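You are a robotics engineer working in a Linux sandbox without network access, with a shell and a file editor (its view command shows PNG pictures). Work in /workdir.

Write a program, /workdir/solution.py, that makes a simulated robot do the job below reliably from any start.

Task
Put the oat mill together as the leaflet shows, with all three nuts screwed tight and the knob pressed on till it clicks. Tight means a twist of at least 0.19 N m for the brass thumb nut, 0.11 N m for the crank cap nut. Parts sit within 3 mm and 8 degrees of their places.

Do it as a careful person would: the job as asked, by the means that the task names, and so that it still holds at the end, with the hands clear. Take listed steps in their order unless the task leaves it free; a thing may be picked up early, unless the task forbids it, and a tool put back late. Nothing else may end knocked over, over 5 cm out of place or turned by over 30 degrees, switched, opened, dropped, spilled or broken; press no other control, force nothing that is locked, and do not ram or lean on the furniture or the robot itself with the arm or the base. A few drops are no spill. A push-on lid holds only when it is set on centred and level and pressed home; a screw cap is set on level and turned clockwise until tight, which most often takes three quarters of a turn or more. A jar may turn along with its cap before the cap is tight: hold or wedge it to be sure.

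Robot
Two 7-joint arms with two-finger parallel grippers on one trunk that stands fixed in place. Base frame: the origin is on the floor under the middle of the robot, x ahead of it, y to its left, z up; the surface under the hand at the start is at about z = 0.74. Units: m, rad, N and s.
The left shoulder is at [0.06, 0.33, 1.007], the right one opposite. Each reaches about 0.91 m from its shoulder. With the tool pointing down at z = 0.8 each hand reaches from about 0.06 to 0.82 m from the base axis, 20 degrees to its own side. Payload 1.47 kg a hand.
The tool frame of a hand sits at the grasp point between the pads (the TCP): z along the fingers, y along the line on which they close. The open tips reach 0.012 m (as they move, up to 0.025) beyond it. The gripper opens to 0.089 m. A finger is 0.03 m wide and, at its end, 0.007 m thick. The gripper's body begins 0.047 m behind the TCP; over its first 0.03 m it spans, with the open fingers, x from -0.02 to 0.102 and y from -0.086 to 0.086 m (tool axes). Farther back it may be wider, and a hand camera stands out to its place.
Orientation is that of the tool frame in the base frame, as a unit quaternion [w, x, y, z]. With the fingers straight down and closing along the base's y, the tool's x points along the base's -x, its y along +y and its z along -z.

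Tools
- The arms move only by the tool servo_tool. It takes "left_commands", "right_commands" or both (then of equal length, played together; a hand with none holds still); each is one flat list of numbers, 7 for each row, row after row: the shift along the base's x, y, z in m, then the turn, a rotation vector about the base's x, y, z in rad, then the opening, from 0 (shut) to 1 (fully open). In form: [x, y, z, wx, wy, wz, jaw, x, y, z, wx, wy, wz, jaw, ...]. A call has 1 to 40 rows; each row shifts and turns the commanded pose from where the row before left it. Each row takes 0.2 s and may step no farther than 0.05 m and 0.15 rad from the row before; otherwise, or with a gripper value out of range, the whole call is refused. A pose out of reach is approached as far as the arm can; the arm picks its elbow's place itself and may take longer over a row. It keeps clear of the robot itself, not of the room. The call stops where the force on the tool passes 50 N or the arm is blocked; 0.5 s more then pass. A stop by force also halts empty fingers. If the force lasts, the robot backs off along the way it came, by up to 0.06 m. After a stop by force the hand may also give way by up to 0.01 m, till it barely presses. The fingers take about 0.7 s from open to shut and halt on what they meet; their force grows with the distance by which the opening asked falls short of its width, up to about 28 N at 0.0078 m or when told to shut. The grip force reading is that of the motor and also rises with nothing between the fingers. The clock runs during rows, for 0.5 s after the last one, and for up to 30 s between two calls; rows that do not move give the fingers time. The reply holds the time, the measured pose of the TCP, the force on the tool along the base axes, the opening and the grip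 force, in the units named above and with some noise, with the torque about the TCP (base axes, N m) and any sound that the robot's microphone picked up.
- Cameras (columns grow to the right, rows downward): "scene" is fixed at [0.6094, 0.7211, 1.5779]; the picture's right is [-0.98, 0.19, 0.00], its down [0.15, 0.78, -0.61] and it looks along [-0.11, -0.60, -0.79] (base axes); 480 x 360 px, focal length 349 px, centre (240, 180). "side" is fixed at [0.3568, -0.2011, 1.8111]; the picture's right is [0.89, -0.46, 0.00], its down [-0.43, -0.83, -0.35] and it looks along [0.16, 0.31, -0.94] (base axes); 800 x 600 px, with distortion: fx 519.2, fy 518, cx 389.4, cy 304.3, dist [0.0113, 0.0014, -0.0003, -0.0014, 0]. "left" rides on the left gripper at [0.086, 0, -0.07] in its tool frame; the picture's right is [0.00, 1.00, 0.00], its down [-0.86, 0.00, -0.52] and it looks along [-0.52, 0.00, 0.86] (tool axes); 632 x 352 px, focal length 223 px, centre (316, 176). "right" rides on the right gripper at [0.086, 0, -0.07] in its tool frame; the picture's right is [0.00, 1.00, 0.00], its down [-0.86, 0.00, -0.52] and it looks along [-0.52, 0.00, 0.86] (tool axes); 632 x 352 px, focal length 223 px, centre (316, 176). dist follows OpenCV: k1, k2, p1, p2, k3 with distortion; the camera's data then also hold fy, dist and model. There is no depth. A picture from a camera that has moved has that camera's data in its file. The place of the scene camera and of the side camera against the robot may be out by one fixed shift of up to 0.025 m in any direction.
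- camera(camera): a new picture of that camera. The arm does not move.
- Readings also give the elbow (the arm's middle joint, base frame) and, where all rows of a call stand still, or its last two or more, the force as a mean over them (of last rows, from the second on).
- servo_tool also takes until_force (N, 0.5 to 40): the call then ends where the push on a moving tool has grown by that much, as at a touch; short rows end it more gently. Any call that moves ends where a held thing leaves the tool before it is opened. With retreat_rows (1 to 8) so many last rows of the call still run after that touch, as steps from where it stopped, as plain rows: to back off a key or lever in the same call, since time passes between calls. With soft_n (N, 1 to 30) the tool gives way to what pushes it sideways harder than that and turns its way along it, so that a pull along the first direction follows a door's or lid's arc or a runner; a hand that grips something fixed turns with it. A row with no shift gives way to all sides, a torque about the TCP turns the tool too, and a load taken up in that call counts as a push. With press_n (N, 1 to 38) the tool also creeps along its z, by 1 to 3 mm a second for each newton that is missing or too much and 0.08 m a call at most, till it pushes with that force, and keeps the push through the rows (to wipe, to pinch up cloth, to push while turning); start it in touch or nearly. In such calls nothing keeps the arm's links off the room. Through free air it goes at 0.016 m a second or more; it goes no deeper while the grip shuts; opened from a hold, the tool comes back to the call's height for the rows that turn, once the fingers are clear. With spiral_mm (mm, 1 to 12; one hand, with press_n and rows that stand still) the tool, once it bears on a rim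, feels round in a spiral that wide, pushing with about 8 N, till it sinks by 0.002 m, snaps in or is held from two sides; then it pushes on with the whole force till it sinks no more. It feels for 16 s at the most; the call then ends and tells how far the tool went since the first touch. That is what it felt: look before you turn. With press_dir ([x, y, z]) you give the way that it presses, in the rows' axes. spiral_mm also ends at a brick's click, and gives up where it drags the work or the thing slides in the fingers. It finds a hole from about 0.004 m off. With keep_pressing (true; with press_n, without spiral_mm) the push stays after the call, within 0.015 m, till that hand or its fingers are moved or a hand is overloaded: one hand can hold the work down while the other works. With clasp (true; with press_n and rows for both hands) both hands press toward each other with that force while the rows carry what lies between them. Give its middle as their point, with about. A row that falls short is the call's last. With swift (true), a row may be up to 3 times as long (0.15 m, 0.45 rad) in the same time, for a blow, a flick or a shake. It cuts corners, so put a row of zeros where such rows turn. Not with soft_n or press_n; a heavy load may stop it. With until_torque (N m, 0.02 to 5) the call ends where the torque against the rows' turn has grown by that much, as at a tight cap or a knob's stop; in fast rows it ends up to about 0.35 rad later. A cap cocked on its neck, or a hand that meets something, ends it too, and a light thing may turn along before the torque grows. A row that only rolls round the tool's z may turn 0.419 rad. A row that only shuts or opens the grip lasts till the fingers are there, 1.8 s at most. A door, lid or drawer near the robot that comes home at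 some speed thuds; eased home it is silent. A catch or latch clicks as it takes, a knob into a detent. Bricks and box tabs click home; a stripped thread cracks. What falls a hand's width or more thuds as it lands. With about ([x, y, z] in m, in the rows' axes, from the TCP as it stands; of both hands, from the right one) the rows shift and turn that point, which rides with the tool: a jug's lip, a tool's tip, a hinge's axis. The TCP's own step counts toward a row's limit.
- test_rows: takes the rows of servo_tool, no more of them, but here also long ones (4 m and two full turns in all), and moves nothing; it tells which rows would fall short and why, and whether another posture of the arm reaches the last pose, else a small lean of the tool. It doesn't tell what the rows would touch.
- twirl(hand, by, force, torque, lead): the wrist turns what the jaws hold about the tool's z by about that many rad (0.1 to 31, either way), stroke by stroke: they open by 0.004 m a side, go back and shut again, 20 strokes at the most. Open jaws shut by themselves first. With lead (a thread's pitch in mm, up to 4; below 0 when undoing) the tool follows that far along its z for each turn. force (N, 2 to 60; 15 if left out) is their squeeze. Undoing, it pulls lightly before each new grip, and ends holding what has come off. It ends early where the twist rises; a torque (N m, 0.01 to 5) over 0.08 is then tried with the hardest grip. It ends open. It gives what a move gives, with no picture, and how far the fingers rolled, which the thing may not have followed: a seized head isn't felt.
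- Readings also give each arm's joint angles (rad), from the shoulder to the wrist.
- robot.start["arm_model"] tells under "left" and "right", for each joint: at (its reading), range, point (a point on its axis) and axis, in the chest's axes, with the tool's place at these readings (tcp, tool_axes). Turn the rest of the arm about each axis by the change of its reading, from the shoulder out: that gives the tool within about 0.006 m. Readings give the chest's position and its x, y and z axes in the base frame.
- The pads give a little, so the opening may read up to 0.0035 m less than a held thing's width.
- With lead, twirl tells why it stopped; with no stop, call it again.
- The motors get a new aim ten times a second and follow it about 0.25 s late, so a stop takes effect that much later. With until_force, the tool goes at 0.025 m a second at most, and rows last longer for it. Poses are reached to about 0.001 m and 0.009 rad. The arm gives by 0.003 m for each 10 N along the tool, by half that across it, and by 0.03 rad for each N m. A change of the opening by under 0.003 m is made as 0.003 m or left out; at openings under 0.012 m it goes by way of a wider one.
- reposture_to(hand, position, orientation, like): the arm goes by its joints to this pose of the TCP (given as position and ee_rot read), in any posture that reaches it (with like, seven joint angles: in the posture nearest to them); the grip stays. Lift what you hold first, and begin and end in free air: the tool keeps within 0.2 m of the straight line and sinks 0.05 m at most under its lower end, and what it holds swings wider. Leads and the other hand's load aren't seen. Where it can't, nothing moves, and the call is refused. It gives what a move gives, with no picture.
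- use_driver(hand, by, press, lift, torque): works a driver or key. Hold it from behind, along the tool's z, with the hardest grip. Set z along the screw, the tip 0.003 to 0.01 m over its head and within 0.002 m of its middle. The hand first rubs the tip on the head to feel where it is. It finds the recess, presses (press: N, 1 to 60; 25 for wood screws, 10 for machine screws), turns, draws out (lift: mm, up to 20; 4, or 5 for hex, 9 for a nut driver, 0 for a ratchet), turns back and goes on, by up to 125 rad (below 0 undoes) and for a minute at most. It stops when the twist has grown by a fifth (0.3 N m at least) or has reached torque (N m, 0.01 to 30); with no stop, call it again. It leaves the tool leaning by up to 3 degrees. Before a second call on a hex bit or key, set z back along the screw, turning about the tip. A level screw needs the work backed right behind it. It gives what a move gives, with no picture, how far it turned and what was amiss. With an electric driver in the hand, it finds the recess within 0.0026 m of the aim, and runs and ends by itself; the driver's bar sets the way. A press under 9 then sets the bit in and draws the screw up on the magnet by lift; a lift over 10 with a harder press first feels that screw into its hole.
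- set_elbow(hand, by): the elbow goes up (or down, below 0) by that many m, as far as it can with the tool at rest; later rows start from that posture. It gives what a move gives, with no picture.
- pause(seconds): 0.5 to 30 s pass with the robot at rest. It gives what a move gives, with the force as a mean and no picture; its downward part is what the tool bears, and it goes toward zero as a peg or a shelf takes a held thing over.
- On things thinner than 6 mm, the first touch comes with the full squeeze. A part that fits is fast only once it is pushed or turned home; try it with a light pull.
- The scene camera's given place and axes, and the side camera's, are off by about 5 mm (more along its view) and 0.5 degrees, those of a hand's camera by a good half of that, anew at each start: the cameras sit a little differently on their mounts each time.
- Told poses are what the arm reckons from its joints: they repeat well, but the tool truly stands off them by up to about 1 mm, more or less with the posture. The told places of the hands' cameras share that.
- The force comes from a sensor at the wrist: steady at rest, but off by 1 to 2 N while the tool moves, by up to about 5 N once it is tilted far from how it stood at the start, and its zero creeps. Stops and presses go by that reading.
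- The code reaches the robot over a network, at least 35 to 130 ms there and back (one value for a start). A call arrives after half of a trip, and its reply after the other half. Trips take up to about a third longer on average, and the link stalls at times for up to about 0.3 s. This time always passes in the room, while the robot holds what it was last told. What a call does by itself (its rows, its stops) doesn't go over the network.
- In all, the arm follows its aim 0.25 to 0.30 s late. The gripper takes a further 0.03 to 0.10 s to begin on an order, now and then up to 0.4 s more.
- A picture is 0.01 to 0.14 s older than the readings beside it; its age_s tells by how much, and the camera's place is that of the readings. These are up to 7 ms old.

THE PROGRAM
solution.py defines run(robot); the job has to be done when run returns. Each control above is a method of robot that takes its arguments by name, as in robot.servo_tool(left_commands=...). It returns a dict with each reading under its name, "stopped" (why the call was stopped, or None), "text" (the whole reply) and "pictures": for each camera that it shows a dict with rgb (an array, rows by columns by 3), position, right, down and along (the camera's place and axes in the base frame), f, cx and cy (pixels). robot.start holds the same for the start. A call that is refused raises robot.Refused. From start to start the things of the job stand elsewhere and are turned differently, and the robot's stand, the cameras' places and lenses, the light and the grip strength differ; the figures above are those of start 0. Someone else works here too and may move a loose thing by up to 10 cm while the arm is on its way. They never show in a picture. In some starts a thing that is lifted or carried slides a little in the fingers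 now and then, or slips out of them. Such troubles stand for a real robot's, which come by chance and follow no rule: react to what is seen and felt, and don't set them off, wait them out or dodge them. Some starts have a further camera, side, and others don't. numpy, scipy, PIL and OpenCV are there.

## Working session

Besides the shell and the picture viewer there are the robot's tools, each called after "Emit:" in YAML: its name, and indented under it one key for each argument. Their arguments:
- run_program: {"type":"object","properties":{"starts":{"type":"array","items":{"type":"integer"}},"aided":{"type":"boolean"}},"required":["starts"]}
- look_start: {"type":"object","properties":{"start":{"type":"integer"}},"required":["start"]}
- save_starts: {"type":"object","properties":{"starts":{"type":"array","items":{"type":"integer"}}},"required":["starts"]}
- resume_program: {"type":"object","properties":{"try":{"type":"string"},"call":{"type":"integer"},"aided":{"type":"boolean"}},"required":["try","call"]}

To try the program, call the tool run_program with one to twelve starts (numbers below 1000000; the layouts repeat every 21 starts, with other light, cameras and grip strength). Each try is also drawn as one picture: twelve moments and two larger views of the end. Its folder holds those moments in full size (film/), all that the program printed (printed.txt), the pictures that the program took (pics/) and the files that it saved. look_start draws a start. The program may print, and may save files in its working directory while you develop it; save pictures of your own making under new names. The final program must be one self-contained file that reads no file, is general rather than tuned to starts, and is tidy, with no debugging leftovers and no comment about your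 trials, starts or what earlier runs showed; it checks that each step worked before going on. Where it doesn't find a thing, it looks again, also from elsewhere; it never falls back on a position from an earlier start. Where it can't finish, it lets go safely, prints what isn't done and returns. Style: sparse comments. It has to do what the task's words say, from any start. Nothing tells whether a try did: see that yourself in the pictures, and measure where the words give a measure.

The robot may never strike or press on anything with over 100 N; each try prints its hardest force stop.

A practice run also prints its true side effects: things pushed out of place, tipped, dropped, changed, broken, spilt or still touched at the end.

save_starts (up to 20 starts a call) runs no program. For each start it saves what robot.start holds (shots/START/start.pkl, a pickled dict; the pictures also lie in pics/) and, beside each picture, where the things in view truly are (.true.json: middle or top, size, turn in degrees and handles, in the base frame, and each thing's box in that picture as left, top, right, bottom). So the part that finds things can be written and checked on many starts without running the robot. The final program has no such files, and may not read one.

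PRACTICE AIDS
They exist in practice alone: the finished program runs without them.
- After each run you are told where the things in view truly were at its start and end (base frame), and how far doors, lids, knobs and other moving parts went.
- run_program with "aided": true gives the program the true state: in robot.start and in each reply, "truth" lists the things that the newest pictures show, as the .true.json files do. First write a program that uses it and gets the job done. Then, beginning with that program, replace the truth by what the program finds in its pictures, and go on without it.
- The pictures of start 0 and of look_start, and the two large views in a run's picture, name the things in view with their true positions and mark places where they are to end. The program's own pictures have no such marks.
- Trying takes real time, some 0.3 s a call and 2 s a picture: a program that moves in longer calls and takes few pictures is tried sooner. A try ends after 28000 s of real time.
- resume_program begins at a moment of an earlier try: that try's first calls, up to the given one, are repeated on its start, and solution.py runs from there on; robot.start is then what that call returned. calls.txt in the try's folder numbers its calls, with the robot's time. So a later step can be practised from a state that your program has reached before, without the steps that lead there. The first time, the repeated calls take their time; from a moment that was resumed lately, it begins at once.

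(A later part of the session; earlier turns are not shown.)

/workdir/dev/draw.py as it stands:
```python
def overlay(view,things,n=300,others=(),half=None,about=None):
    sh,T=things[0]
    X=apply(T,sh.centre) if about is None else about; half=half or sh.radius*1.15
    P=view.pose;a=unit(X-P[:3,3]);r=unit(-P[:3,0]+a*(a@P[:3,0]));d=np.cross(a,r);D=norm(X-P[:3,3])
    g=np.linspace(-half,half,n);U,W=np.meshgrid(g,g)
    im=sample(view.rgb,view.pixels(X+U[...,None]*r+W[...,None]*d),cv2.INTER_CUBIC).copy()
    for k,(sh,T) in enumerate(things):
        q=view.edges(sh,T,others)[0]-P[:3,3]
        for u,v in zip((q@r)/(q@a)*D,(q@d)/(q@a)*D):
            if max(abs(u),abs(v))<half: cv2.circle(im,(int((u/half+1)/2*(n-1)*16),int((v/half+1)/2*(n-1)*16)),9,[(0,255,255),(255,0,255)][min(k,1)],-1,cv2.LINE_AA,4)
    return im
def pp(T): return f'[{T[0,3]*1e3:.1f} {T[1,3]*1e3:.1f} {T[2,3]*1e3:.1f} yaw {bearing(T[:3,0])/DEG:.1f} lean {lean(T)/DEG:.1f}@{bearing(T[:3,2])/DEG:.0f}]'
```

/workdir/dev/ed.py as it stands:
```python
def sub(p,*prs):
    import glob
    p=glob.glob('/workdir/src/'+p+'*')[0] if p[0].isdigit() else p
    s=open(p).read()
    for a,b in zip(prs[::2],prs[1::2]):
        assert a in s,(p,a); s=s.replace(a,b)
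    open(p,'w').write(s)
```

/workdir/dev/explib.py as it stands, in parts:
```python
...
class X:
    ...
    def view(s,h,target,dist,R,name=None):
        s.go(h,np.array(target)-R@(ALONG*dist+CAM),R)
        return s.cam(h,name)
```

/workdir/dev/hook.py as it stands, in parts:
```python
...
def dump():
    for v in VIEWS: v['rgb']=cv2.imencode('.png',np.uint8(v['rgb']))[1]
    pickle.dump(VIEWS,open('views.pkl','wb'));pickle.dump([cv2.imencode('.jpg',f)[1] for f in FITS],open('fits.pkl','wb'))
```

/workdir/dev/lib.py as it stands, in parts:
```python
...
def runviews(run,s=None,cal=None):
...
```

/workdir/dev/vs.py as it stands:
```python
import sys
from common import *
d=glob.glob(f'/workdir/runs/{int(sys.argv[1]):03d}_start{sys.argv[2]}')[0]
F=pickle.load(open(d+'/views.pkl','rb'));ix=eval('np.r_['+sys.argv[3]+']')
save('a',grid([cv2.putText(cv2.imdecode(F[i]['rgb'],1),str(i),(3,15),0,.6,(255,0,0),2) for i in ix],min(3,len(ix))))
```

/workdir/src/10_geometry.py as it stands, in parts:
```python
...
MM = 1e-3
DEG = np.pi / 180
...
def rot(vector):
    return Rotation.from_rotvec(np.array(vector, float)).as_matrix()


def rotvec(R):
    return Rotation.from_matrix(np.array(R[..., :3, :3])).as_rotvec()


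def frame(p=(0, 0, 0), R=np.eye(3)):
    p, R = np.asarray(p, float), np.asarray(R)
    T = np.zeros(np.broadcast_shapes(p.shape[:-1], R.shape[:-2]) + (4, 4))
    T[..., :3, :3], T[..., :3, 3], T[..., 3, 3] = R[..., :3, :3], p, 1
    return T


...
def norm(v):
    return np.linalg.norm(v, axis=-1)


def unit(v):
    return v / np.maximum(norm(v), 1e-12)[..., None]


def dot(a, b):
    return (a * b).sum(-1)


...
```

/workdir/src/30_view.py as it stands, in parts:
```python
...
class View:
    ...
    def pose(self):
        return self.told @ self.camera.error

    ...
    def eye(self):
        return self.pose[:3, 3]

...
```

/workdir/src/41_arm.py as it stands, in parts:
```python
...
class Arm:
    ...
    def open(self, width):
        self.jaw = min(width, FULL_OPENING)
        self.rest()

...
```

Emit:
run_program:
  starts: [0,1,2,3,4,5,6,7,8,9,10,11]

```text
start 0: the program ran to its end; ended at 128 s after 91 calls; force stops 0; side effects: none; picture: runs/018_start0/film.png
truly, at the start (base frame, m): flour cup middle [0.434, 0.244, 0.767], turned 93.0 degrees; flour sieve middle [0.481, 0.445, 0.758], turned 94.0 degrees; spacer post middle [0.393, 0.132, 0.768], turned 20.0 degrees; spacer post middle [0.723, 0.483, 0.768], turned 167.0 degrees; spacer post middle [0.682, 0.35, 0.777], turned -90.0 degrees; spacer post middle [0.729, 0.1, 0.777], turned 131.0 degrees; burr deck middle [0.477, 0.034, 0.759], turned -149.0 degrees; mill axle middle [0.682, -0.075, 0.806], turned -90.0 degrees; cone burr middle [0.723, -0.264, 0.763], turned -174.0 degrees; ring burr middle [0.512, 0.24, 0.76], turned 28.0 degrees; mill hopper middle [0.556, 0.467, 0.767], turned -4.0 degrees; mill bridge middle [0.414, -0.131, 0.752], turned 98.0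 degrees; mill crank middle [0.484, -0.219, 0.761], turned -90.0 degrees; brass thumb nut middle [0.482, 0.177, 0.757], turned 74.0 degrees; brass thumb nut middle [0.733, -0.145, 0.757], turned -73.0 degrees; crank cap nut middle [0.592, -0.215, 0.758], turned -90.0 degrees
truly, at the end (base frame, m): flour cup middle [0.434, 0.244, 0.767], turned 93.0 degrees; flour sieve middle [0.481, 0.445, 0.758], turned 94.0 degrees; spacer post middle [0.393, 0.132, 0.768], turned 20.0 degrees; spacer post middle [0.723, 0.483, 0.768], turned 167.0 degrees; spacer post middle [0.682, 0.35, 0.777], turned -90.0 degrees; spacer post middle [0.729, 0.1, 0.777], turned 131.0 degrees; burr deck middle [0.477, 0.034, 0.759], turned -149.0 degrees; mill axle middle [0.682, -0.075, 0.806], turned -90.0 degrees; cone burr middle [0.723, -0.264, 0.763], turned -174.0 degrees; ring burr middle [0.512, 0.24, 0.76], turned 28.0 degrees; mill hopper middle [0.556, 0.467, 0.767], turned -4.0 degrees; mill bridge middle [0.414, -0.131, 0.752], turned 98.0 degrees; mill crank middle [0.484, -0.219, 0.761], turned -90.0 degrees; brass thumb nut middle [0.482, 0.177, 0.757], turned 74.0 degrees; brass thumb nut middle [0.733, -0.145, 0.757], turned -73.0 degrees; crank cap nut middle [0.592, -0.215, 0.758], turned -90.0 degrees

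start 1: the program ran to its end; ended at 136 s after 91 calls; force stops 0; side effects: none; picture: runs/018_start1/film.png
truly, at the start (base frame, m): flour cup middle [0.733, 0.047, 0.767], turned 136.0 degrees; flour sieve middle [0.761, 0.294, 0.754], turned 21.0 degrees; spacer post middle [0.835, 0.24, 0.768], turned -75.0 degrees; spacer post middle [0.477, 0.234, 0.777], turned -101.0 degrees; spacer post middle [0.682, 0.25, 0.777], turned -90.0 degrees; spacer post middle [0.554, 0.243, 0.777], turned -110.0 degrees; burr deck middle [0.469, 0.085, 0.759], turned 89.0 degrees; mill axle middle [0.682, -0.175, 0.806], turned -90.0 degrees; cone burr middle [0.723, -0.076, 0.763], turned -88.0 degrees; ring burr middle [0.645, 0.146, 0.76], turned -177.0 degrees; mill hopper middle [0.476, 0.342, 0.77], turned 7.0 degrees; mill bridge middle [0.399, -0.017, 0.746], turned 88.0 degrees; mill crank middle [0.522, -0.247, 0.761], turned -101.0 degrees; brass thumb nut middle [0.558, -0.162, 0.757], turned -105.0 degrees; brass thumb nut middle [0.861, -0.269, 0.748], turned 17.0 degrees; crank cap nut middle [0.592, -0.315, 0.758], turned -90.0 degrees
truly, at the end (base frame, m): flour cup middle [0.733, 0.047, 0.767], turned 136.0 degrees; flour sieve middle [0.761, 0.294, 0.754], turned 21.0 degrees; spacer post middle [0.835, 0.24, 0.768], turned -75.0 degrees; spacer post middle [0.477, 0.234, 0.777], turned -101.0 degrees; spacer post middle [0.682, 0.25, 0.777], turned -90.0 degrees; spacer post middle [0.554, 0.243, 0.777], turned -110.0 degrees; burr deck middle [0.469, 0.085, 0.759], turned 89.0 degrees; mill axle middle [0.682, -0.175, 0.806], turned -90.0 degrees; cone burr middle [0.723, -0.076, 0.763], turned -88.0 degrees;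 ring burr middle [0.645, 0.146, 0.76], turned -177.0 degrees; mill hopper middle [0.476, 0.342, 0.77], turned 7.0 degrees; mill bridge middle [0.399, -0.017, 0.746], turned 88.0 degrees; mill crank middle [0.522, -0.247, 0.761], turned -101.0 degrees; brass thumb nut middle [0.558, -0.162, 0.757], turned -105.0 degrees; brass thumb nut middle [0.861, -0.269, 0.748], turned 17.0 degrees; crank cap nut middle [0.592, -0.315, 0.758], turned -90.0 degrees

start 2: the program ran to its end; ended at 129 s after 91 calls; force stops 0; side effects: none; picture: runs/018_start2/film.png
truly, at the start (base frame, m): flour cup middle [0.573, 0.127, 0.767], turned 62.0 degrees; flour sieve middle [0.767, 0.225, 0.754], turned -21.0 degrees; spacer post middle [0.795, 0.333, 0.768], turned 123.0 degrees; spacer post middle [0.634, 0.115, 0.777], turned -147.0 degrees; spacer post middle [0.682, 0.2, 0.777], turned -90.0 degrees; spacer post middle [0.41, 0.063, 0.768], turned -121.0 degrees; burr deck middle [0.525, -0.06, 0.759], turned -90.0 degrees; mill axle middle [0.682, -0.225, 0.806], turned -90.0 degrees; cone burr middle [0.796, -0.36, 0.754], turned -140.0 degrees; ring burr middle [0.452, 0.145, 0.76], turned 157.0 degrees; mill hopper middle [0.617, 0.294, 0.77], turned 30.0 degrees; mill bridge middle [0.453, -0.06, 0.755], turned -90.0 degrees; mill crank middle [0.604, -0.426, 0.757], turned -162.0 degrees; brass thumb nut middle [0.457, -0.222, 0.757], turned 122.0 degrees; brass thumb nut middle [0.743, -0.074, 0.757], turned 77.0 degrees; crank cap nut middle [0.592, -0.365, 0.758], turned -90.0 degrees
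truly, at the end (base frame, m): flour cup middle [0.573, 0.127, 0.767], turned 62.0 degrees; flour sieve middle [0.767, 0.225, 0.754], turned -21.0 degrees; spacer post middle [0.795, 0.333, 0.768], turned 123.0 degrees; spacer post middle [0.634, 0.115, 0.777], turned -147.0 degrees; spacer post middle [0.682, 0.2, 0.777], turned -90.0 degrees; spacer post middle [0.41, 0.063, 0.768], turned -121.0 degrees; burr deck middle [0.525, -0.06, 0.759], turned -90.0 degrees; mill axle middle [0.682, -0.225, 0.806], turned -90.0 degrees; cone burr middle [0.796, -0.36, 0.754], turned -140.0 degrees; ring burr middle [0.452, 0.145, 0.76], turned 157.0 degrees; mill hopper middle [0.617, 0.294, 0.77], turned 30.0 degrees; mill bridge middle [0.453, -0.06, 0.755], turned -90.0 degrees; mill crank middle [0.604, -0.426, 0.757], turned -162.0 degrees; brass thumb nut middle [0.457, -0.222, 0.757], turned 122.0 degrees; brass thumb nut middle [0.743, -0.074, 0.757], turned 77.0 degrees; crank cap nut middle [0.592, -0.365, 0.758], turned -90.0 degrees

start 3: the program ran to its end; ended at 130 s after 91 calls; force stops 0; side effects: none; picture: runs/018_start3/film.png
truly, at the start (base frame, m): flour cup middle [0.541, 0.271, 0.767], turned 98.0 degrees; flour sieve middle [0.609, 0.363, 0.758], turned 155.0 degrees; spacer post middle [0.43, 0.107, 0.777], turned 152.0 degrees; spacer post middle [0.406, 0.291, 0.768], turned -147.0 degrees; spacer post middle [0.682, 0.35, 0.777], turned -90.0 degrees; spacer post middle [0.699, 0.436, 0.777], turned -32.0 degrees; burr deck middle [0.478, -0.052, 0.759], turned 119.0 degrees; mill axle middle [0.682, -0.075, 0.806], turned -90.0 degrees; cone burr middle [0.646, -0.225, 0.763], turned -90.0 degrees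; ring burr middle [0.76, 0.392, 0.756], turned -66.0 degrees; mill hopper middle [0.654, 0.257, 0.77], turned 88.0 degrees; mill bridge middle [0.414, 0.427, 0.751], turned 94.0 degrees; mill crank middle [0.506, -0.202, 0.761], turned -51.0 degrees; brass thumb nut middle [0.723, -0.225, 0.757], turned 83.0 degrees; brass thumb nut middle [0.743, -0.165, 0.757], turned -59.0 degrees; crank cap nut middle [0.592, -0.215, 0.758], turned -90.0 degrees
truly, at the end (base frame, m): flour cup middle [0.541, 0.271, 0.767], turned 98.0 degrees; flour sieve middle [0.609, 0.363, 0.758], turned 155.0 degrees; spacer post middle [0.43, 0.107, 0.777], turned 152.0 degrees; spacer post middle [0.406, 0.291, 0.768], turned -147.0 degrees; spacer post middle [0.682, 0.35, 0.777], turned -90.0 degrees; spacer post middle [0.699, 0.436, 0.777], turned -32.0 degrees; burr deck middle [0.478, -0.052, 0.759], turned 119.0 degrees; mill axle middle [0.682, -0.075, 0.806], turned -90.0 degrees; cone burr middle [0.646, -0.225, 0.763], turned -90.0 degrees; ring burr middle [0.76, 0.392, 0.756], turned -66.0 degrees; mill hopper middle [0.654, 0.257, 0.77], turned 88.0 degrees; mill bridge middle [0.414, 0.427, 0.751], turned 94.0 degrees; mill crank middle [0.506, -0.202, 0.761], turned -51.0 degrees; brass thumb nut middle [0.723, -0.225, 0.757], turned 83.0 degrees; brass thumb nut middle [0.743, -0.165, 0.757], turned -59.0 degrees; crank cap nut middle [0.592, -0.215, 0.758], turned -90.0 degrees

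start 4: the program ran to its end; ended at 128 s after 91 calls; force stops 0; side effects: none; picture: runs/018_start4/film.png
truly, at the start (base frame, m): flour cup middle [0.668, 0.445, 0.767], turned -160.0 degrees; flour sieve middle [0.58, 0.3, 0.758], turned 174.0 degrees; spacer post middle [0.646, -0.063, 0.777], turned 141.0 degrees; spacer post middle [0.595, 0.434, 0.777], turned -69.0 degrees; spacer post middle [0.732, 0.35, 0.777], turned -90.0 degrees; spacer post middle [0.529, 0.415, 0.777], turned 132.0 degrees; burr deck middle [0.575, 0.09, 0.759], turned -90.0 degrees; mill axle middle [0.732, -0.075, 0.806], turned -90.0 degrees; cone burr middle [0.578, -0.28, 0.759], turned 147.0 degrees; ring burr middle [0.795, 0.171, 0.76], turned -98.0 degrees; mill hopper middle [0.669, 0.26, 0.77], turned -81.0 degrees; mill bridge middle [0.503, 0.09, 0.755], turned -90.0 degrees; mill crank middle [0.543, -0.087, 0.761], turned -147.0 degrees; brass thumb nut middle [0.506, 0.215, 0.757], turned 65.0 degrees; brass thumb nut middle [0.781, -0.184, 0.757], turned 21.0 degrees; crank cap nut middle [0.642, -0.215, 0.758], turned -90.0 degrees
truly, at the end (base frame, m): flour cup middle [0.668, 0.445, 0.767], turned -160.0 degrees; flour sieve middle [0.58, 0.3, 0.758], turned 174.0 degrees; spacer post middle [0.646, -0.063, 0.777], turned 141.0 degrees; spacer post middle [0.595, 0.434, 0.777], turned -69.0 degrees; spacer post middle [0.732, 0.35, 0.777], turned -90.0 degrees; spacer post middle [0.529, 0.415, 0.777], turned 132.0 degrees; burr deck middle [0.575, 0.09, 0.759], turned -90.0 degrees; mill axle middle [0.732, -0.075, 0.806], turned -90.0 degrees; cone burr middle [0.578, -0.28, 0.759], turned 147.0 degrees; ring burr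 middle [0.795, 0.171, 0.76], turned -98.0 degrees; mill hopper middle [0.669, 0.26, 0.77], turned -81.0 degrees; mill bridge middle [0.503, 0.09, 0.755], turned -90.0 degrees; mill crank middle [0.543, -0.087, 0.761], turned -147.0 degrees; brass thumb nut middle [0.506, 0.215, 0.757], turned 65.0 degrees; brass thumb nut middle [0.781, -0.184, 0.757], turned 21.0 degrees; crank cap nut middle [0.642, -0.215, 0.758], turned -90.0 degrees

start 5: the program ran to its end; ended at 129 s after 91 calls; force stops 0; side effects: none; picture: runs/018_start5/film.png
truly, at the start (base frame, m): flour cup middle [0.493, 0.388, 0.767], turned -16.0 degrees; flour sieve middle [0.589, 0.396, 0.758], turned -174.0 degrees; spacer post middle [0.761, 0.346, 0.777], turned -160.0 degrees; spacer post middle [0.727, 0.49, 0.768], turned 59.0 degrees; spacer post middle [0.732, 0.3, 0.777], turned -90.0 degrees; spacer post middle [0.566, 0.266, 0.777], turned -48.0 degrees; burr deck middle [0.575, 0.04, 0.759], turned -90.0 degrees; mill axle middle [0.732, -0.125, 0.806], turned -90.0 degrees; cone burr middle [0.608, -0.367, 0.754], turned -110.0 degrees; ring burr middle [0.656, 0.283, 0.76], turned 123.0 degrees; mill hopper middle [0.568, 0.188, 0.77], turned 80.0 degrees; mill bridge middle [0.503, 0.04, 0.755], turned -90.0 degrees; mill crank middle [0.571, -0.125, 0.761], turned -90.0 degrees; brass thumb nut middle [0.729, -0.317, 0.757], turned -121.0 degrees; brass thumb nut middle [0.436, -0.001, 0.748], turned 39.0 degrees; crank cap nut middle [0.642, -0.265, 0.758], turned -90.0 degrees
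truly, at the end (base frame, m): flour cup middle [0.493, 0.388, 0.767], turned -16.0 degrees; flour sieve middle [0.589, 0.396, 0.758], turned -174.0 degrees; spacer post middle [0.761, 0.346, 0.777], turned -160.0 degrees; spacer post middle [0.727, 0.49, 0.768], turned 59.0 degrees; spacer post middle [0.732, 0.3, 0.777], turned -90.0 degrees; spacer post middle [0.566, 0.266, 0.777], turned -48.0 degrees; burr deck middle [0.575, 0.04, 0.759], turned -90.0 degrees; mill axle middle [0.732, -0.125, 0.806], turned -90.0 degrees; cone burr middle [0.608, -0.367, 0.754], turned -110.0 degrees; ring burr middle [0.656, 0.283, 0.76], turned 123.0 degrees; mill hopper middle [0.568, 0.188, 0.77], turned 80.0 degrees; mill bridge middle [0.503, 0.04, 0.755], turned -90.0 degrees; mill crank middle [0.571, -0.125, 0.761], turned -90.0 degrees; brass thumb nut middle [0.729, -0.317, 0.757], turned -121.0 degrees; brass thumb nut middle [0.436, -0.001, 0.748], turned 39.0 degrees; crank cap nut middle [0.642, -0.265, 0.758], turned -90.0 degrees

start 6: the program ran to its end; ended at 134 s after 91 calls; force stops 0; side effects: none; picture: runs/018_start6/film.png
truly, at the start (base frame, m): flour cup middle [0.306, 0.205, 0.767], turned 119.0 degrees; flour sieve middle [0.362, 0.405, 0.757], turned -31.0 degrees; spacer post middle [0.513, 0.228, 0.777], turned -57.0 degrees; spacer post middle [0.397, 0.31, 0.777], turned 180.0 degrees; spacer post middle [0.532, 0.3, 0.777], turned -90.0 degrees; spacer post middle [0.625, 0.133, 0.752], turned 69.0 degrees; burr deck middle [0.375, 0.04, 0.759], turned -90.0 degrees; mill axle middle [0.532, -0.125, 0.806], turned -90.0 degrees; cone burr middle [0.347, -0.27, 0.763], turned -61.0 degrees; ring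 burr middle [0.74, 0.354, 0.751], turned -178.0 degrees; mill hopper middle [0.449, 0.178, 0.77], turned -5.0 degrees; mill bridge middle [0.269, 0.018, 0.753], turned -80.0 degrees; mill crank middle [0.294, -0.17, 0.761], turned -65.0 degrees; brass thumb nut middle [0.557, -0.334, 0.753], turned 1.0 degrees; brass thumb nut middle [0.359, -0.123, 0.757], turned 63.0 degrees; crank cap nut middle [0.442, -0.265, 0.758], turned -90.0 degrees
truly, at the end (base frame, m): flour cup middle [0.306, 0.205, 0.767], turned 119.0 degrees; flour sieve middle [0.362, 0.405, 0.757], turned -31.0 degrees; spacer post middle [0.513, 0.228, 0.777], turned -57.0 degrees; spacer post middle [0.397, 0.31, 0.777], turned 180.0 degrees; spacer post middle [0.532, 0.3, 0.777], turned -90.0 degrees; spacer post middle [0.625, 0.133, 0.752], turned 69.0 degrees; burr deck middle [0.375, 0.04, 0.759], turned -90.0 degrees; mill axle middle [0.532, -0.125, 0.806], turned -90.0 degrees; cone burr middle [0.347, -0.27, 0.763], turned -61.0 degrees; ring burr middle [0.74, 0.354, 0.751], turned -178.0 degrees; mill hopper middle [0.449, 0.178, 0.77], turned -5.0 degrees; mill bridge middle [0.269, 0.018, 0.753], turned -80.0 degrees; mill crank middle [0.294, -0.17, 0.761], turned -65.0 degrees; brass thumb nut middle [0.557, -0.334, 0.753], turned 1.0 degrees; brass thumb nut middle [0.359, -0.123, 0.757], turned 63.0 degrees; crank cap nut middle [0.442, -0.265, 0.758], turned -90.0 degrees

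start 7: the program ran to its end; ended at 131 s after 91 calls; force stops 0; side effects: none; picture: runs/018_start7/film.png
truly, at the start (base frame, m): flour cup middle [0.497, 0.344, 0.767], turned 57.0 degrees; flour sieve middle [0.598, 0.469, 0.754], turned -154.0 degrees; spacer post middle [0.773, 0.498, 0.768], turned -155.0 degrees; spacer post middle [0.494, 0.491, 0.768], turned 83.0 degrees; spacer post middle [0.682, 0.35, 0.777], turned -90.0 degrees; spacer post middle [0.526, 0.251, 0.777], turned 150.0 degrees; burr deck middle [0.521, -0.052, 0.759], turned -96.0 degrees; mill axle middle [0.682, -0.075, 0.806], turned -90.0 degrees; cone burr middle [0.545, -0.228, 0.763], turned -33.0 degrees; ring burr middle [0.606, 0.301, 0.76], turned 154.0 degrees; mill hopper middle [0.825, 0.38, 0.761], turned 64.0 degrees; mill bridge middle [0.432, -0.123, 0.755], turned -103.0 degrees; mill crank middle [0.423, 0.076, 0.755], turned 130.0 degrees; brass thumb nut middle [0.728, -0.257, 0.757], turned 26.0 degrees; brass thumb nut middle [0.57, -0.319, 0.748], turned 48.0 degrees; crank cap nut middle [0.592, -0.215, 0.758], turned -90.0 degrees
truly, at the end (base frame, m): flour cup middle [0.497, 0.344, 0.767], turned 57.0 degrees; flour sieve middle [0.598, 0.469, 0.754], turned -154.0 degrees; spacer post middle [0.773, 0.498, 0.768], turned -155.0 degrees; spacer post middle [0.494, 0.491, 0.768], turned 83.0 degrees; spacer post middle [0.682, 0.35, 0.777], turned -90.0 degrees; spacer post middle [0.526, 0.251, 0.777], turned 150.0 degrees; burr deck middle [0.521, -0.052, 0.759], turned -96.0 degrees; mill axle middle [0.682, -0.075, 0.806], turned -90.0 degrees; cone burr middle [0.545, -0.228, 0.763], turned -33.0 degrees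; ring burr middle [0.606, 0.301, 0.76], turned 154.0 degrees; mill hopper middle [0.825, 0.38, 0.761], turned 64.0 degrees; mill bridge middle [0.432, -0.123, 0.755], turned -103.0 degrees; mill crank middle [0.423, 0.076, 0.755], turned 130.0 degrees; brass thumb nut middle [0.728, -0.257, 0.757], turned 26.0 degrees; brass thumb nut middle [0.57, -0.319, 0.748], turned 48.0 degrees; crank cap nut middle [0.592, -0.215, 0.758], turned -90.0 degrees

start 8: the program ran to its end; ended at 127 s after 91 calls; force stops 0; side effects: none; picture: runs/018_start8/film.png
truly, at the start (base frame, m): flour cup middle [0.411, 0.132, 0.764], turned -176.0 degrees; flour sieve middle [0.544, 0.407, 0.756], turned 45.0 degrees; spacer post middle [0.552, -0.083, 0.777], turned 173.0 degrees; spacer post middle [0.433, 0.38, 0.777], turned 6.0 degrees; spacer post middle [0.682, 0.3, 0.777], turned -90.0 degrees; spacer post middle [0.404, 0.293, 0.768], turned -55.0 degrees; burr deck middle [0.525, 0.04, 0.759], turned -90.0 degrees; mill axle middle [0.682, -0.125, 0.806], turned -90.0 degrees; cone burr middle [0.724, -0.067, 0.763], turned 135.0 degrees; ring burr middle [0.732, 0.108, 0.76], turned 45.0 degrees; mill hopper middle [0.489, 0.287, 0.77], turned -32.0 degrees; mill bridge middle [0.434, -0.035, 0.755], turned -90.0 degrees; mill crank middle [0.447, -0.247, 0.767], turned 58.0 degrees; brass thumb nut middle [0.588, -0.389, 0.748], turned 31.0 degrees; brass thumb nut middle [0.409, -0.164, 0.748], turned -79.0 degrees; crank cap nut middle [0.592, -0.265, 0.758], turned -90.0 degrees
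truly, at the end (base frame, m): flour cup middle [0.411, 0.132, 0.764], turned -176.0 degrees; flour sieve middle [0.544, 0.407, 0.756], turned 45.0 degrees; spacer post middle [0.552, -0.083, 0.777], turned 173.0 degrees; spacer post middle [0.433, 0.38, 0.777], turned 6.0 degrees; spacer post middle [0.682, 0.3, 0.777], turned -90.0 degrees; spacer post middle [0.404, 0.293, 0.768], turned -55.0 degrees; burr deck middle [0.525, 0.04, 0.759], turned -90.0 degrees; mill axle middle [0.682, -0.125, 0.806], turned -90.0 degrees; cone burr middle [0.724, -0.067, 0.763], turned 135.0 degrees; ring burr middle [0.732, 0.108, 0.76], turned 45.0 degrees; mill hopper middle [0.489, 0.287, 0.77], turned -32.0 degrees; mill bridge middle [0.434, -0.035, 0.755], turned -90.0 degrees; mill crank middle [0.447, -0.247, 0.767], turned 58.0 degrees; brass thumb nut middle [0.588, -0.389, 0.748], turned 31.0 degrees; brass thumb nut middle [0.409, -0.164, 0.748], turned -79.0 degrees; crank cap nut middle [0.592, -0.265, 0.758], turned -90.0 degrees

start 9: the program ran to its end; ended at 138 s after 91 calls; force stops 0; side effects: none; picture: runs/018_start9/film.png
truly, at the start (base frame, m): flour cup middle [0.397, 0.178, 0.767], turned -6.0 degrees; flour sieve middle [0.703, 0.361, 0.755], turned -134.0 degrees; spacer post middle [0.71, 0.236, 0.768], turned -13.0 degrees; spacer post middle [0.677, 0.071, 0.777], turned -77.0 degrees; spacer post middle [0.632, 0.25, 0.777], turned -90.0 degrees; spacer post middle [0.431, 0.302, 0.777], turned 47.0 degrees; burr deck middle [0.475, -0.01, 0.759], turned -90.0 degrees; mill axle middle [0.632, -0.175, 0.806], turned -90.0 degrees; cone burr middle [0.631, -0.367, 0.763], turned 145.0 degrees; ring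 burr middle [0.548, 0.36, 0.757], turned -120.0 degrees; mill hopper middle [0.511, 0.178, 0.77], turned -2.0 degrees; mill bridge middle [0.378, -0.032, 0.755], turned 115.0 degrees; mill crank middle [0.405, -0.178, 0.761], turned 89.0 degrees; brass thumb nut middle [0.35, -0.217, 0.748], turned -83.0 degrees; brass thumb nut middle [0.68, -0.183, 0.757], turned -116.0 degrees; crank cap nut middle [0.542, -0.315, 0.758], turned -90.0 degrees
truly, at the end (base frame, m): flour cup middle [0.397, 0.178, 0.767], turned -6.0 degrees; flour sieve middle [0.703, 0.361, 0.755], turned -134.0 degrees; spacer post middle [0.71, 0.236, 0.768], turned -13.0 degrees; spacer post middle [0.677, 0.071, 0.777], turned -77.0 degrees; spacer post middle [0.632, 0.25, 0.777], turned -90.0 degrees; spacer post middle [0.431, 0.302, 0.777], turned 47.0 degrees; burr deck middle [0.475, -0.01, 0.759], turned -90.0 degrees; mill axle middle [0.632, -0.175, 0.806], turned -90.0 degrees; cone burr middle [0.631, -0.367, 0.763], turned 145.0 degrees; ring burr middle [0.548, 0.36, 0.757], turned -120.0 degrees; mill hopper middle [0.511, 0.178, 0.77], turned -2.0 degrees; mill bridge middle [0.378, -0.032, 0.755], turned 115.0 degrees; mill crank middle [0.405, -0.178, 0.761], turned 89.0 degrees; brass thumb nut middle [0.35, -0.217, 0.748], turned -83.0 degrees; brass thumb nut middle [0.68, -0.183, 0.757], turned -116.0 degrees; crank cap nut middle [0.542, -0.315, 0.758], turned -90.0 degrees

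start 10: the program ran to its end; ended at 128 s after 91 calls; force stops 0; side effects: none; picture: runs/018_start10/film.png
truly, at the start (base frame, m): flour cup middle [0.464, 0.083, 0.767], turned -134.0 degrees; flour sieve middle [0.558, 0.222, 0.758], turned 115.0 degrees; spacer post middle [0.742, -0.169, 0.777], turned -150.0 degrees; spacer post middle [0.73, 0.149, 0.777], turned -27.0 degrees; spacer post middle [0.682, 0.2, 0.777], turned -90.0 degrees; spacer post middle [0.637, 0.116, 0.777], turned -44.0 degrees; burr deck middle [0.428, -0.311, 0.759], turned 81.0 degrees; mill axle middle [0.682, -0.225, 0.806], turned -90.0 degrees; cone burr middle [0.53, -0.35, 0.763], turned -76.0 degrees; ring burr middle [0.48, 0.274, 0.76], turned 173.0 degrees; mill hopper middle [0.704, 0.274, 0.77], turned -114.0 degrees; mill bridge middle [0.43, -0.048, 0.755], turned 114.0 degrees; mill crank middle [0.727, -0.443, 0.756], turned 75.0 degrees; brass thumb nut middle [0.546, -0.49, 0.748], turned 26.0 degrees; brass thumb nut middle [0.547, -0.199, 0.757], turned 102.0 degrees; crank cap nut middle [0.592, -0.365, 0.758], turned -90.0 degrees
truly, at the end (base frame, m): flour cup middle [0.464, 0.083, 0.767], turned -134.0 degrees; flour sieve middle [0.558, 0.222, 0.758], turned 115.0 degrees; spacer post middle [0.742, -0.169, 0.777], turned -150.0 degrees; spacer post middle [0.73, 0.149, 0.777], turned -27.0 degrees; spacer post middle [0.682, 0.2, 0.777], turned -90.0 degrees; spacer post middle [0.637, 0.116, 0.777], turned -44.0 degrees; burr deck middle [0.428, -0.311, 0.759], turned 81.0 degrees; mill axle middle [0.682, -0.225, 0.806], turned -90.0 degrees; cone burr middle [0.53, -0.35, 0.763], turned -76.0 degrees; ring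 burr middle [0.48, 0.274, 0.76], turned 173.0 degrees; mill hopper middle [0.704, 0.274, 0.77], turned -114.0 degrees; mill bridge middle [0.43, -0.048, 0.755], turned 114.0 degrees; mill crank middle [0.727, -0.443, 0.756], turned 75.0 degrees; brass thumb nut middle [0.546, -0.49, 0.748], turned 26.0 degrees; brass thumb nut middle [0.547, -0.199, 0.757], turned 102.0 degrees; crank cap nut middle [0.592, -0.365, 0.758], turned -90.0 degrees

start 11: the program ran to its end; ended at 128 s after 91 calls; force stops 0; side effects: none; picture: runs/018_start11/film.png
truly, at the start (base frame, m): flour cup middle [0.688, 0.256, 0.767], turned 79.0 degrees; flour sieve middle [0.444, 0.346, 0.758], turned 110.0 degrees; spacer post middle [0.574, 0.434, 0.748], turned 168.0 degrees; spacer post middle [0.615, 0.433, 0.768], turned 140.0 degrees; spacer post middle [0.632, 0.3, 0.777], turned -90.0 degrees; spacer post middle [0.586, 0.372, 0.777], turned 94.0 degrees; burr deck middle [0.475, 0.04, 0.759], turned -90.0 degrees; mill axle middle [0.632, -0.125, 0.806], turned -90.0 degrees; cone burr middle [0.415, -0.265, 0.763], turned -4.0 degrees; ring burr middle [0.61, 0.213, 0.76], turned -76.0 degrees; mill hopper middle [0.711, 0.358, 0.767], turned 14.0 degrees; mill bridge middle [0.403, 0.04, 0.755], turned -90.0 degrees; mill crank middle [0.527, -0.371, 0.752], turned 88.0 degrees; brass thumb nut middle [0.645, -0.265, 0.757], turned -13.0 degrees; brass thumb nut middle [0.382, -0.203, 0.757], turned -179.0 degrees; crank cap nut middle [0.542, -0.265, 0.758], turned -90.0 degrees
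truly, at the end (base frame, m): flour cup middle [0.688, 0.256, 0.767], turned 79.0 degrees; flour sieve middle [0.444, 0.346, 0.758], turned 110.0 degrees; spacer post middle [0.574, 0.434, 0.748], turned 168.0 degrees; spacer post middle [0.615, 0.433, 0.768], turned 140.0 degrees; spacer post middle [0.632, 0.3, 0.777], turned -90.0 degrees; spacer post middle [0.586, 0.372, 0.777], turned 94.0 degrees; burr deck middle [0.475, 0.04, 0.759], turned -90.0 degrees; mill axle middle [0.632, -0.125, 0.806], turned -90.0 degrees; cone burr middle [0.415, -0.265, 0.763], turned -4.0 degrees; ring burr middle [0.61, 0.213, 0.76], turned -76.0 degrees; mill hopper middle [0.711, 0.358, 0.767], turned 14.0 degrees; mill bridge middle [0.403, 0.04, 0.755], turned -90.0 degrees; mill crank middle [0.527, -0.371, 0.752], turned 88.0 degrees; brass thumb nut middle [0.645, -0.265, 0.757], turned -13.0 degrees; brass thumb nut middle [0.382, -0.203, 0.757], turned -179.0 degrees; crank cap nut middle [0.542, -0.265, 0.758], turned -90.0 degrees
```

```bash
cd /workdir/dev && python vs.py 18 6 0:42:3 && ls ../runs/018_start6 ../runs/018_start6/pics | head -20
```

```text
../runs/018_start6:
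calls.txt
film
film.png
fits.pkl
log.txt
pics
printed.txt
solution.py
views.pkl

../runs/018_start6/pics:
000_left.json
000_left.png
000_right.json
000_right.png
000_scene.json
000_scene.png
000_side.json
000_side.png
```

View /workdir/v/a.png

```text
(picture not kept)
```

```bash
cd /workdir && cat > src/35_calibrate.py <<'EOF'


def features(view):
    height, width = view.rgb.shape[:2]
    sift = cv2.SIFT_create(contrastThreshold=0.02, enable_precise_upscale=True)
    mask = view.shows(view.eye + view.rays(np.mgrid[:width:4, :height:4].T.reshape(-1, 2) + 2))
    mask = cv2.erode(cv2.resize(np.uint8(mask).reshape(height // 4, -1), (width, height)), np.ones((13, 13)))
    keys, descriptors = sift.detectAndCompute(cv2.cvtColor(view.rgb, cv2.COLOR_RGB2GRAY), mask)
    return view.rays(np.array([key.pt for key in keys]).reshape(-1, 2)) @ view.pose[:3, :3], descriptors


def calibrate(views):
    """Finds how the camera truly sits from the features that its pictures share, and returns those as points."""
    found = [features(view) for view in views]
    pairs, rays = [], []
    for i, j in itertools.combinations([k for k, entry in enumerate(found) if len(entry[0]) > 2], 2):
        for best, second in cv2.BFMatcher().knnMatch(found[i][1], found[j][1], k=2):
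            if best.distance < 0.75 * second.distance:
                pairs.append((i, j))
                rays.append((found[i][0][best.queryIdx], found[j][0][best.trainIdx]))
    pairs, rays, told = np.array(pairs), np.array(rays), np.array([view.told for view in views])

    def error(x):
        return frame(x[:3] * MM, rot(x[3:] * DEG))

    def sights(x, keep):
        T = (told @ error(x))[pairs[keep]]
        return T[:, 0, :3, 3], T[:, 1, :3, 3], *np.einsum("nkij,nkj->kni", T[..., :3, :3], rays[keep])

    def misses(x, keep=slice(None)):
        a, b, u, v = sights(x, keep)
        return views[0].picture["f"] * dot(np.cross(b - a, u), v) / np.hypot(norm(np.cross(b - a, u)), norm(np.cross(b - a, v)))

    x = np.zeros(6)
    for limit, scale in ((8, 0.7), (1.5, 0.2)):
        x = least_squares(misses, x, loss="cauchy", f_scale=scale, args=(abs(misses(x)) < limit,)).x
    views[0].camera.error = error(x)
    a, b, u, v = sights(x, abs(misses(x)) < 0.4)
    normal = np.cross(u, v)
    depth = dot(np.cross(b - a, v), normal) / dot(normal, normal)
    return (a + depth[:, None] * u)[(norm(normal) > 0.2) & (depth > 0.05)]
EOF
cd dev && python - <<'EOF'
from ed import sub
sub('30','''    def shows(self, points):''','''    def rays(self, at):
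        centre = self.picture["cx"] - 0.5, self.picture["cy"] - 0.5
        return unit(np.c_[at - centre, np.full(len(at), self.picture["f"])]) @ self.pose[:3, :3].T

    def shows(self, points):''')
EOF
cat > q.py <<'EOF'
from lib import *
import matplotlib;matplotlib.use('Agg');import matplotlib.pyplot as plt
OUT={}
fig,ax=plt.subplots(4,6,figsize=(19,11))
for s in range(12):
    V,C=runviews(18,s);o=[];Pc=[]
    for h in C:
        r=[]
        for sel in(lambda v:v.tag=='high',lambda v:1):
            C[h].error=np.eye(4);t=time.time();p=calibrate([v for v in V if v.side==h and sel(v)]);E=C[h].error;r.append(np.r_[E[:3,3]*1e3,rotvec(E)/DEG])
            z=p[:,2];o.append(round(np.median(z[abs(z-.749)<.002])*1e3,2))
        o+=[(r[0]-r[1]).round(2),len(p)];Pc.append(p);OUT[s,h]=r[1]
    print(s,*o,round(time.time()-t,1));p=OUT[s]=np.concatenate(Pc)
    p=p[(p[:,2]>.72)&(p[:,2]<1.1)]
    a=ax.ravel()[2*s];a.scatter(p[:,0],p[:,1],c=p[:,2],s=.5,vmin=.73,vmax=.85,cmap='jet');a.set_xlim(.1,1.2);a.set_ylim(-.7,.7)
    a=ax.ravel()[2*s+1];a.scatter(p[:,0],p[:,2],s=.5);a.set_xlim(.1,1.2)
plt.tight_layout();plt.savefig('../v/a.png',dpi=85)
pickle.dump(OUT,open('cal18.pkl','wb'))
EOF
python q.py
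```

```text
Traceback (most recent call last):
  File "/workdir/dev/q.py", line 2, in <module>
    import matplotlib;matplotlib.use('Agg');import matplotlib.pyplot as plt
    ^^^^^^^^^^^^^^^^^
ModuleNotFoundError: No module named 'matplotlib'
```

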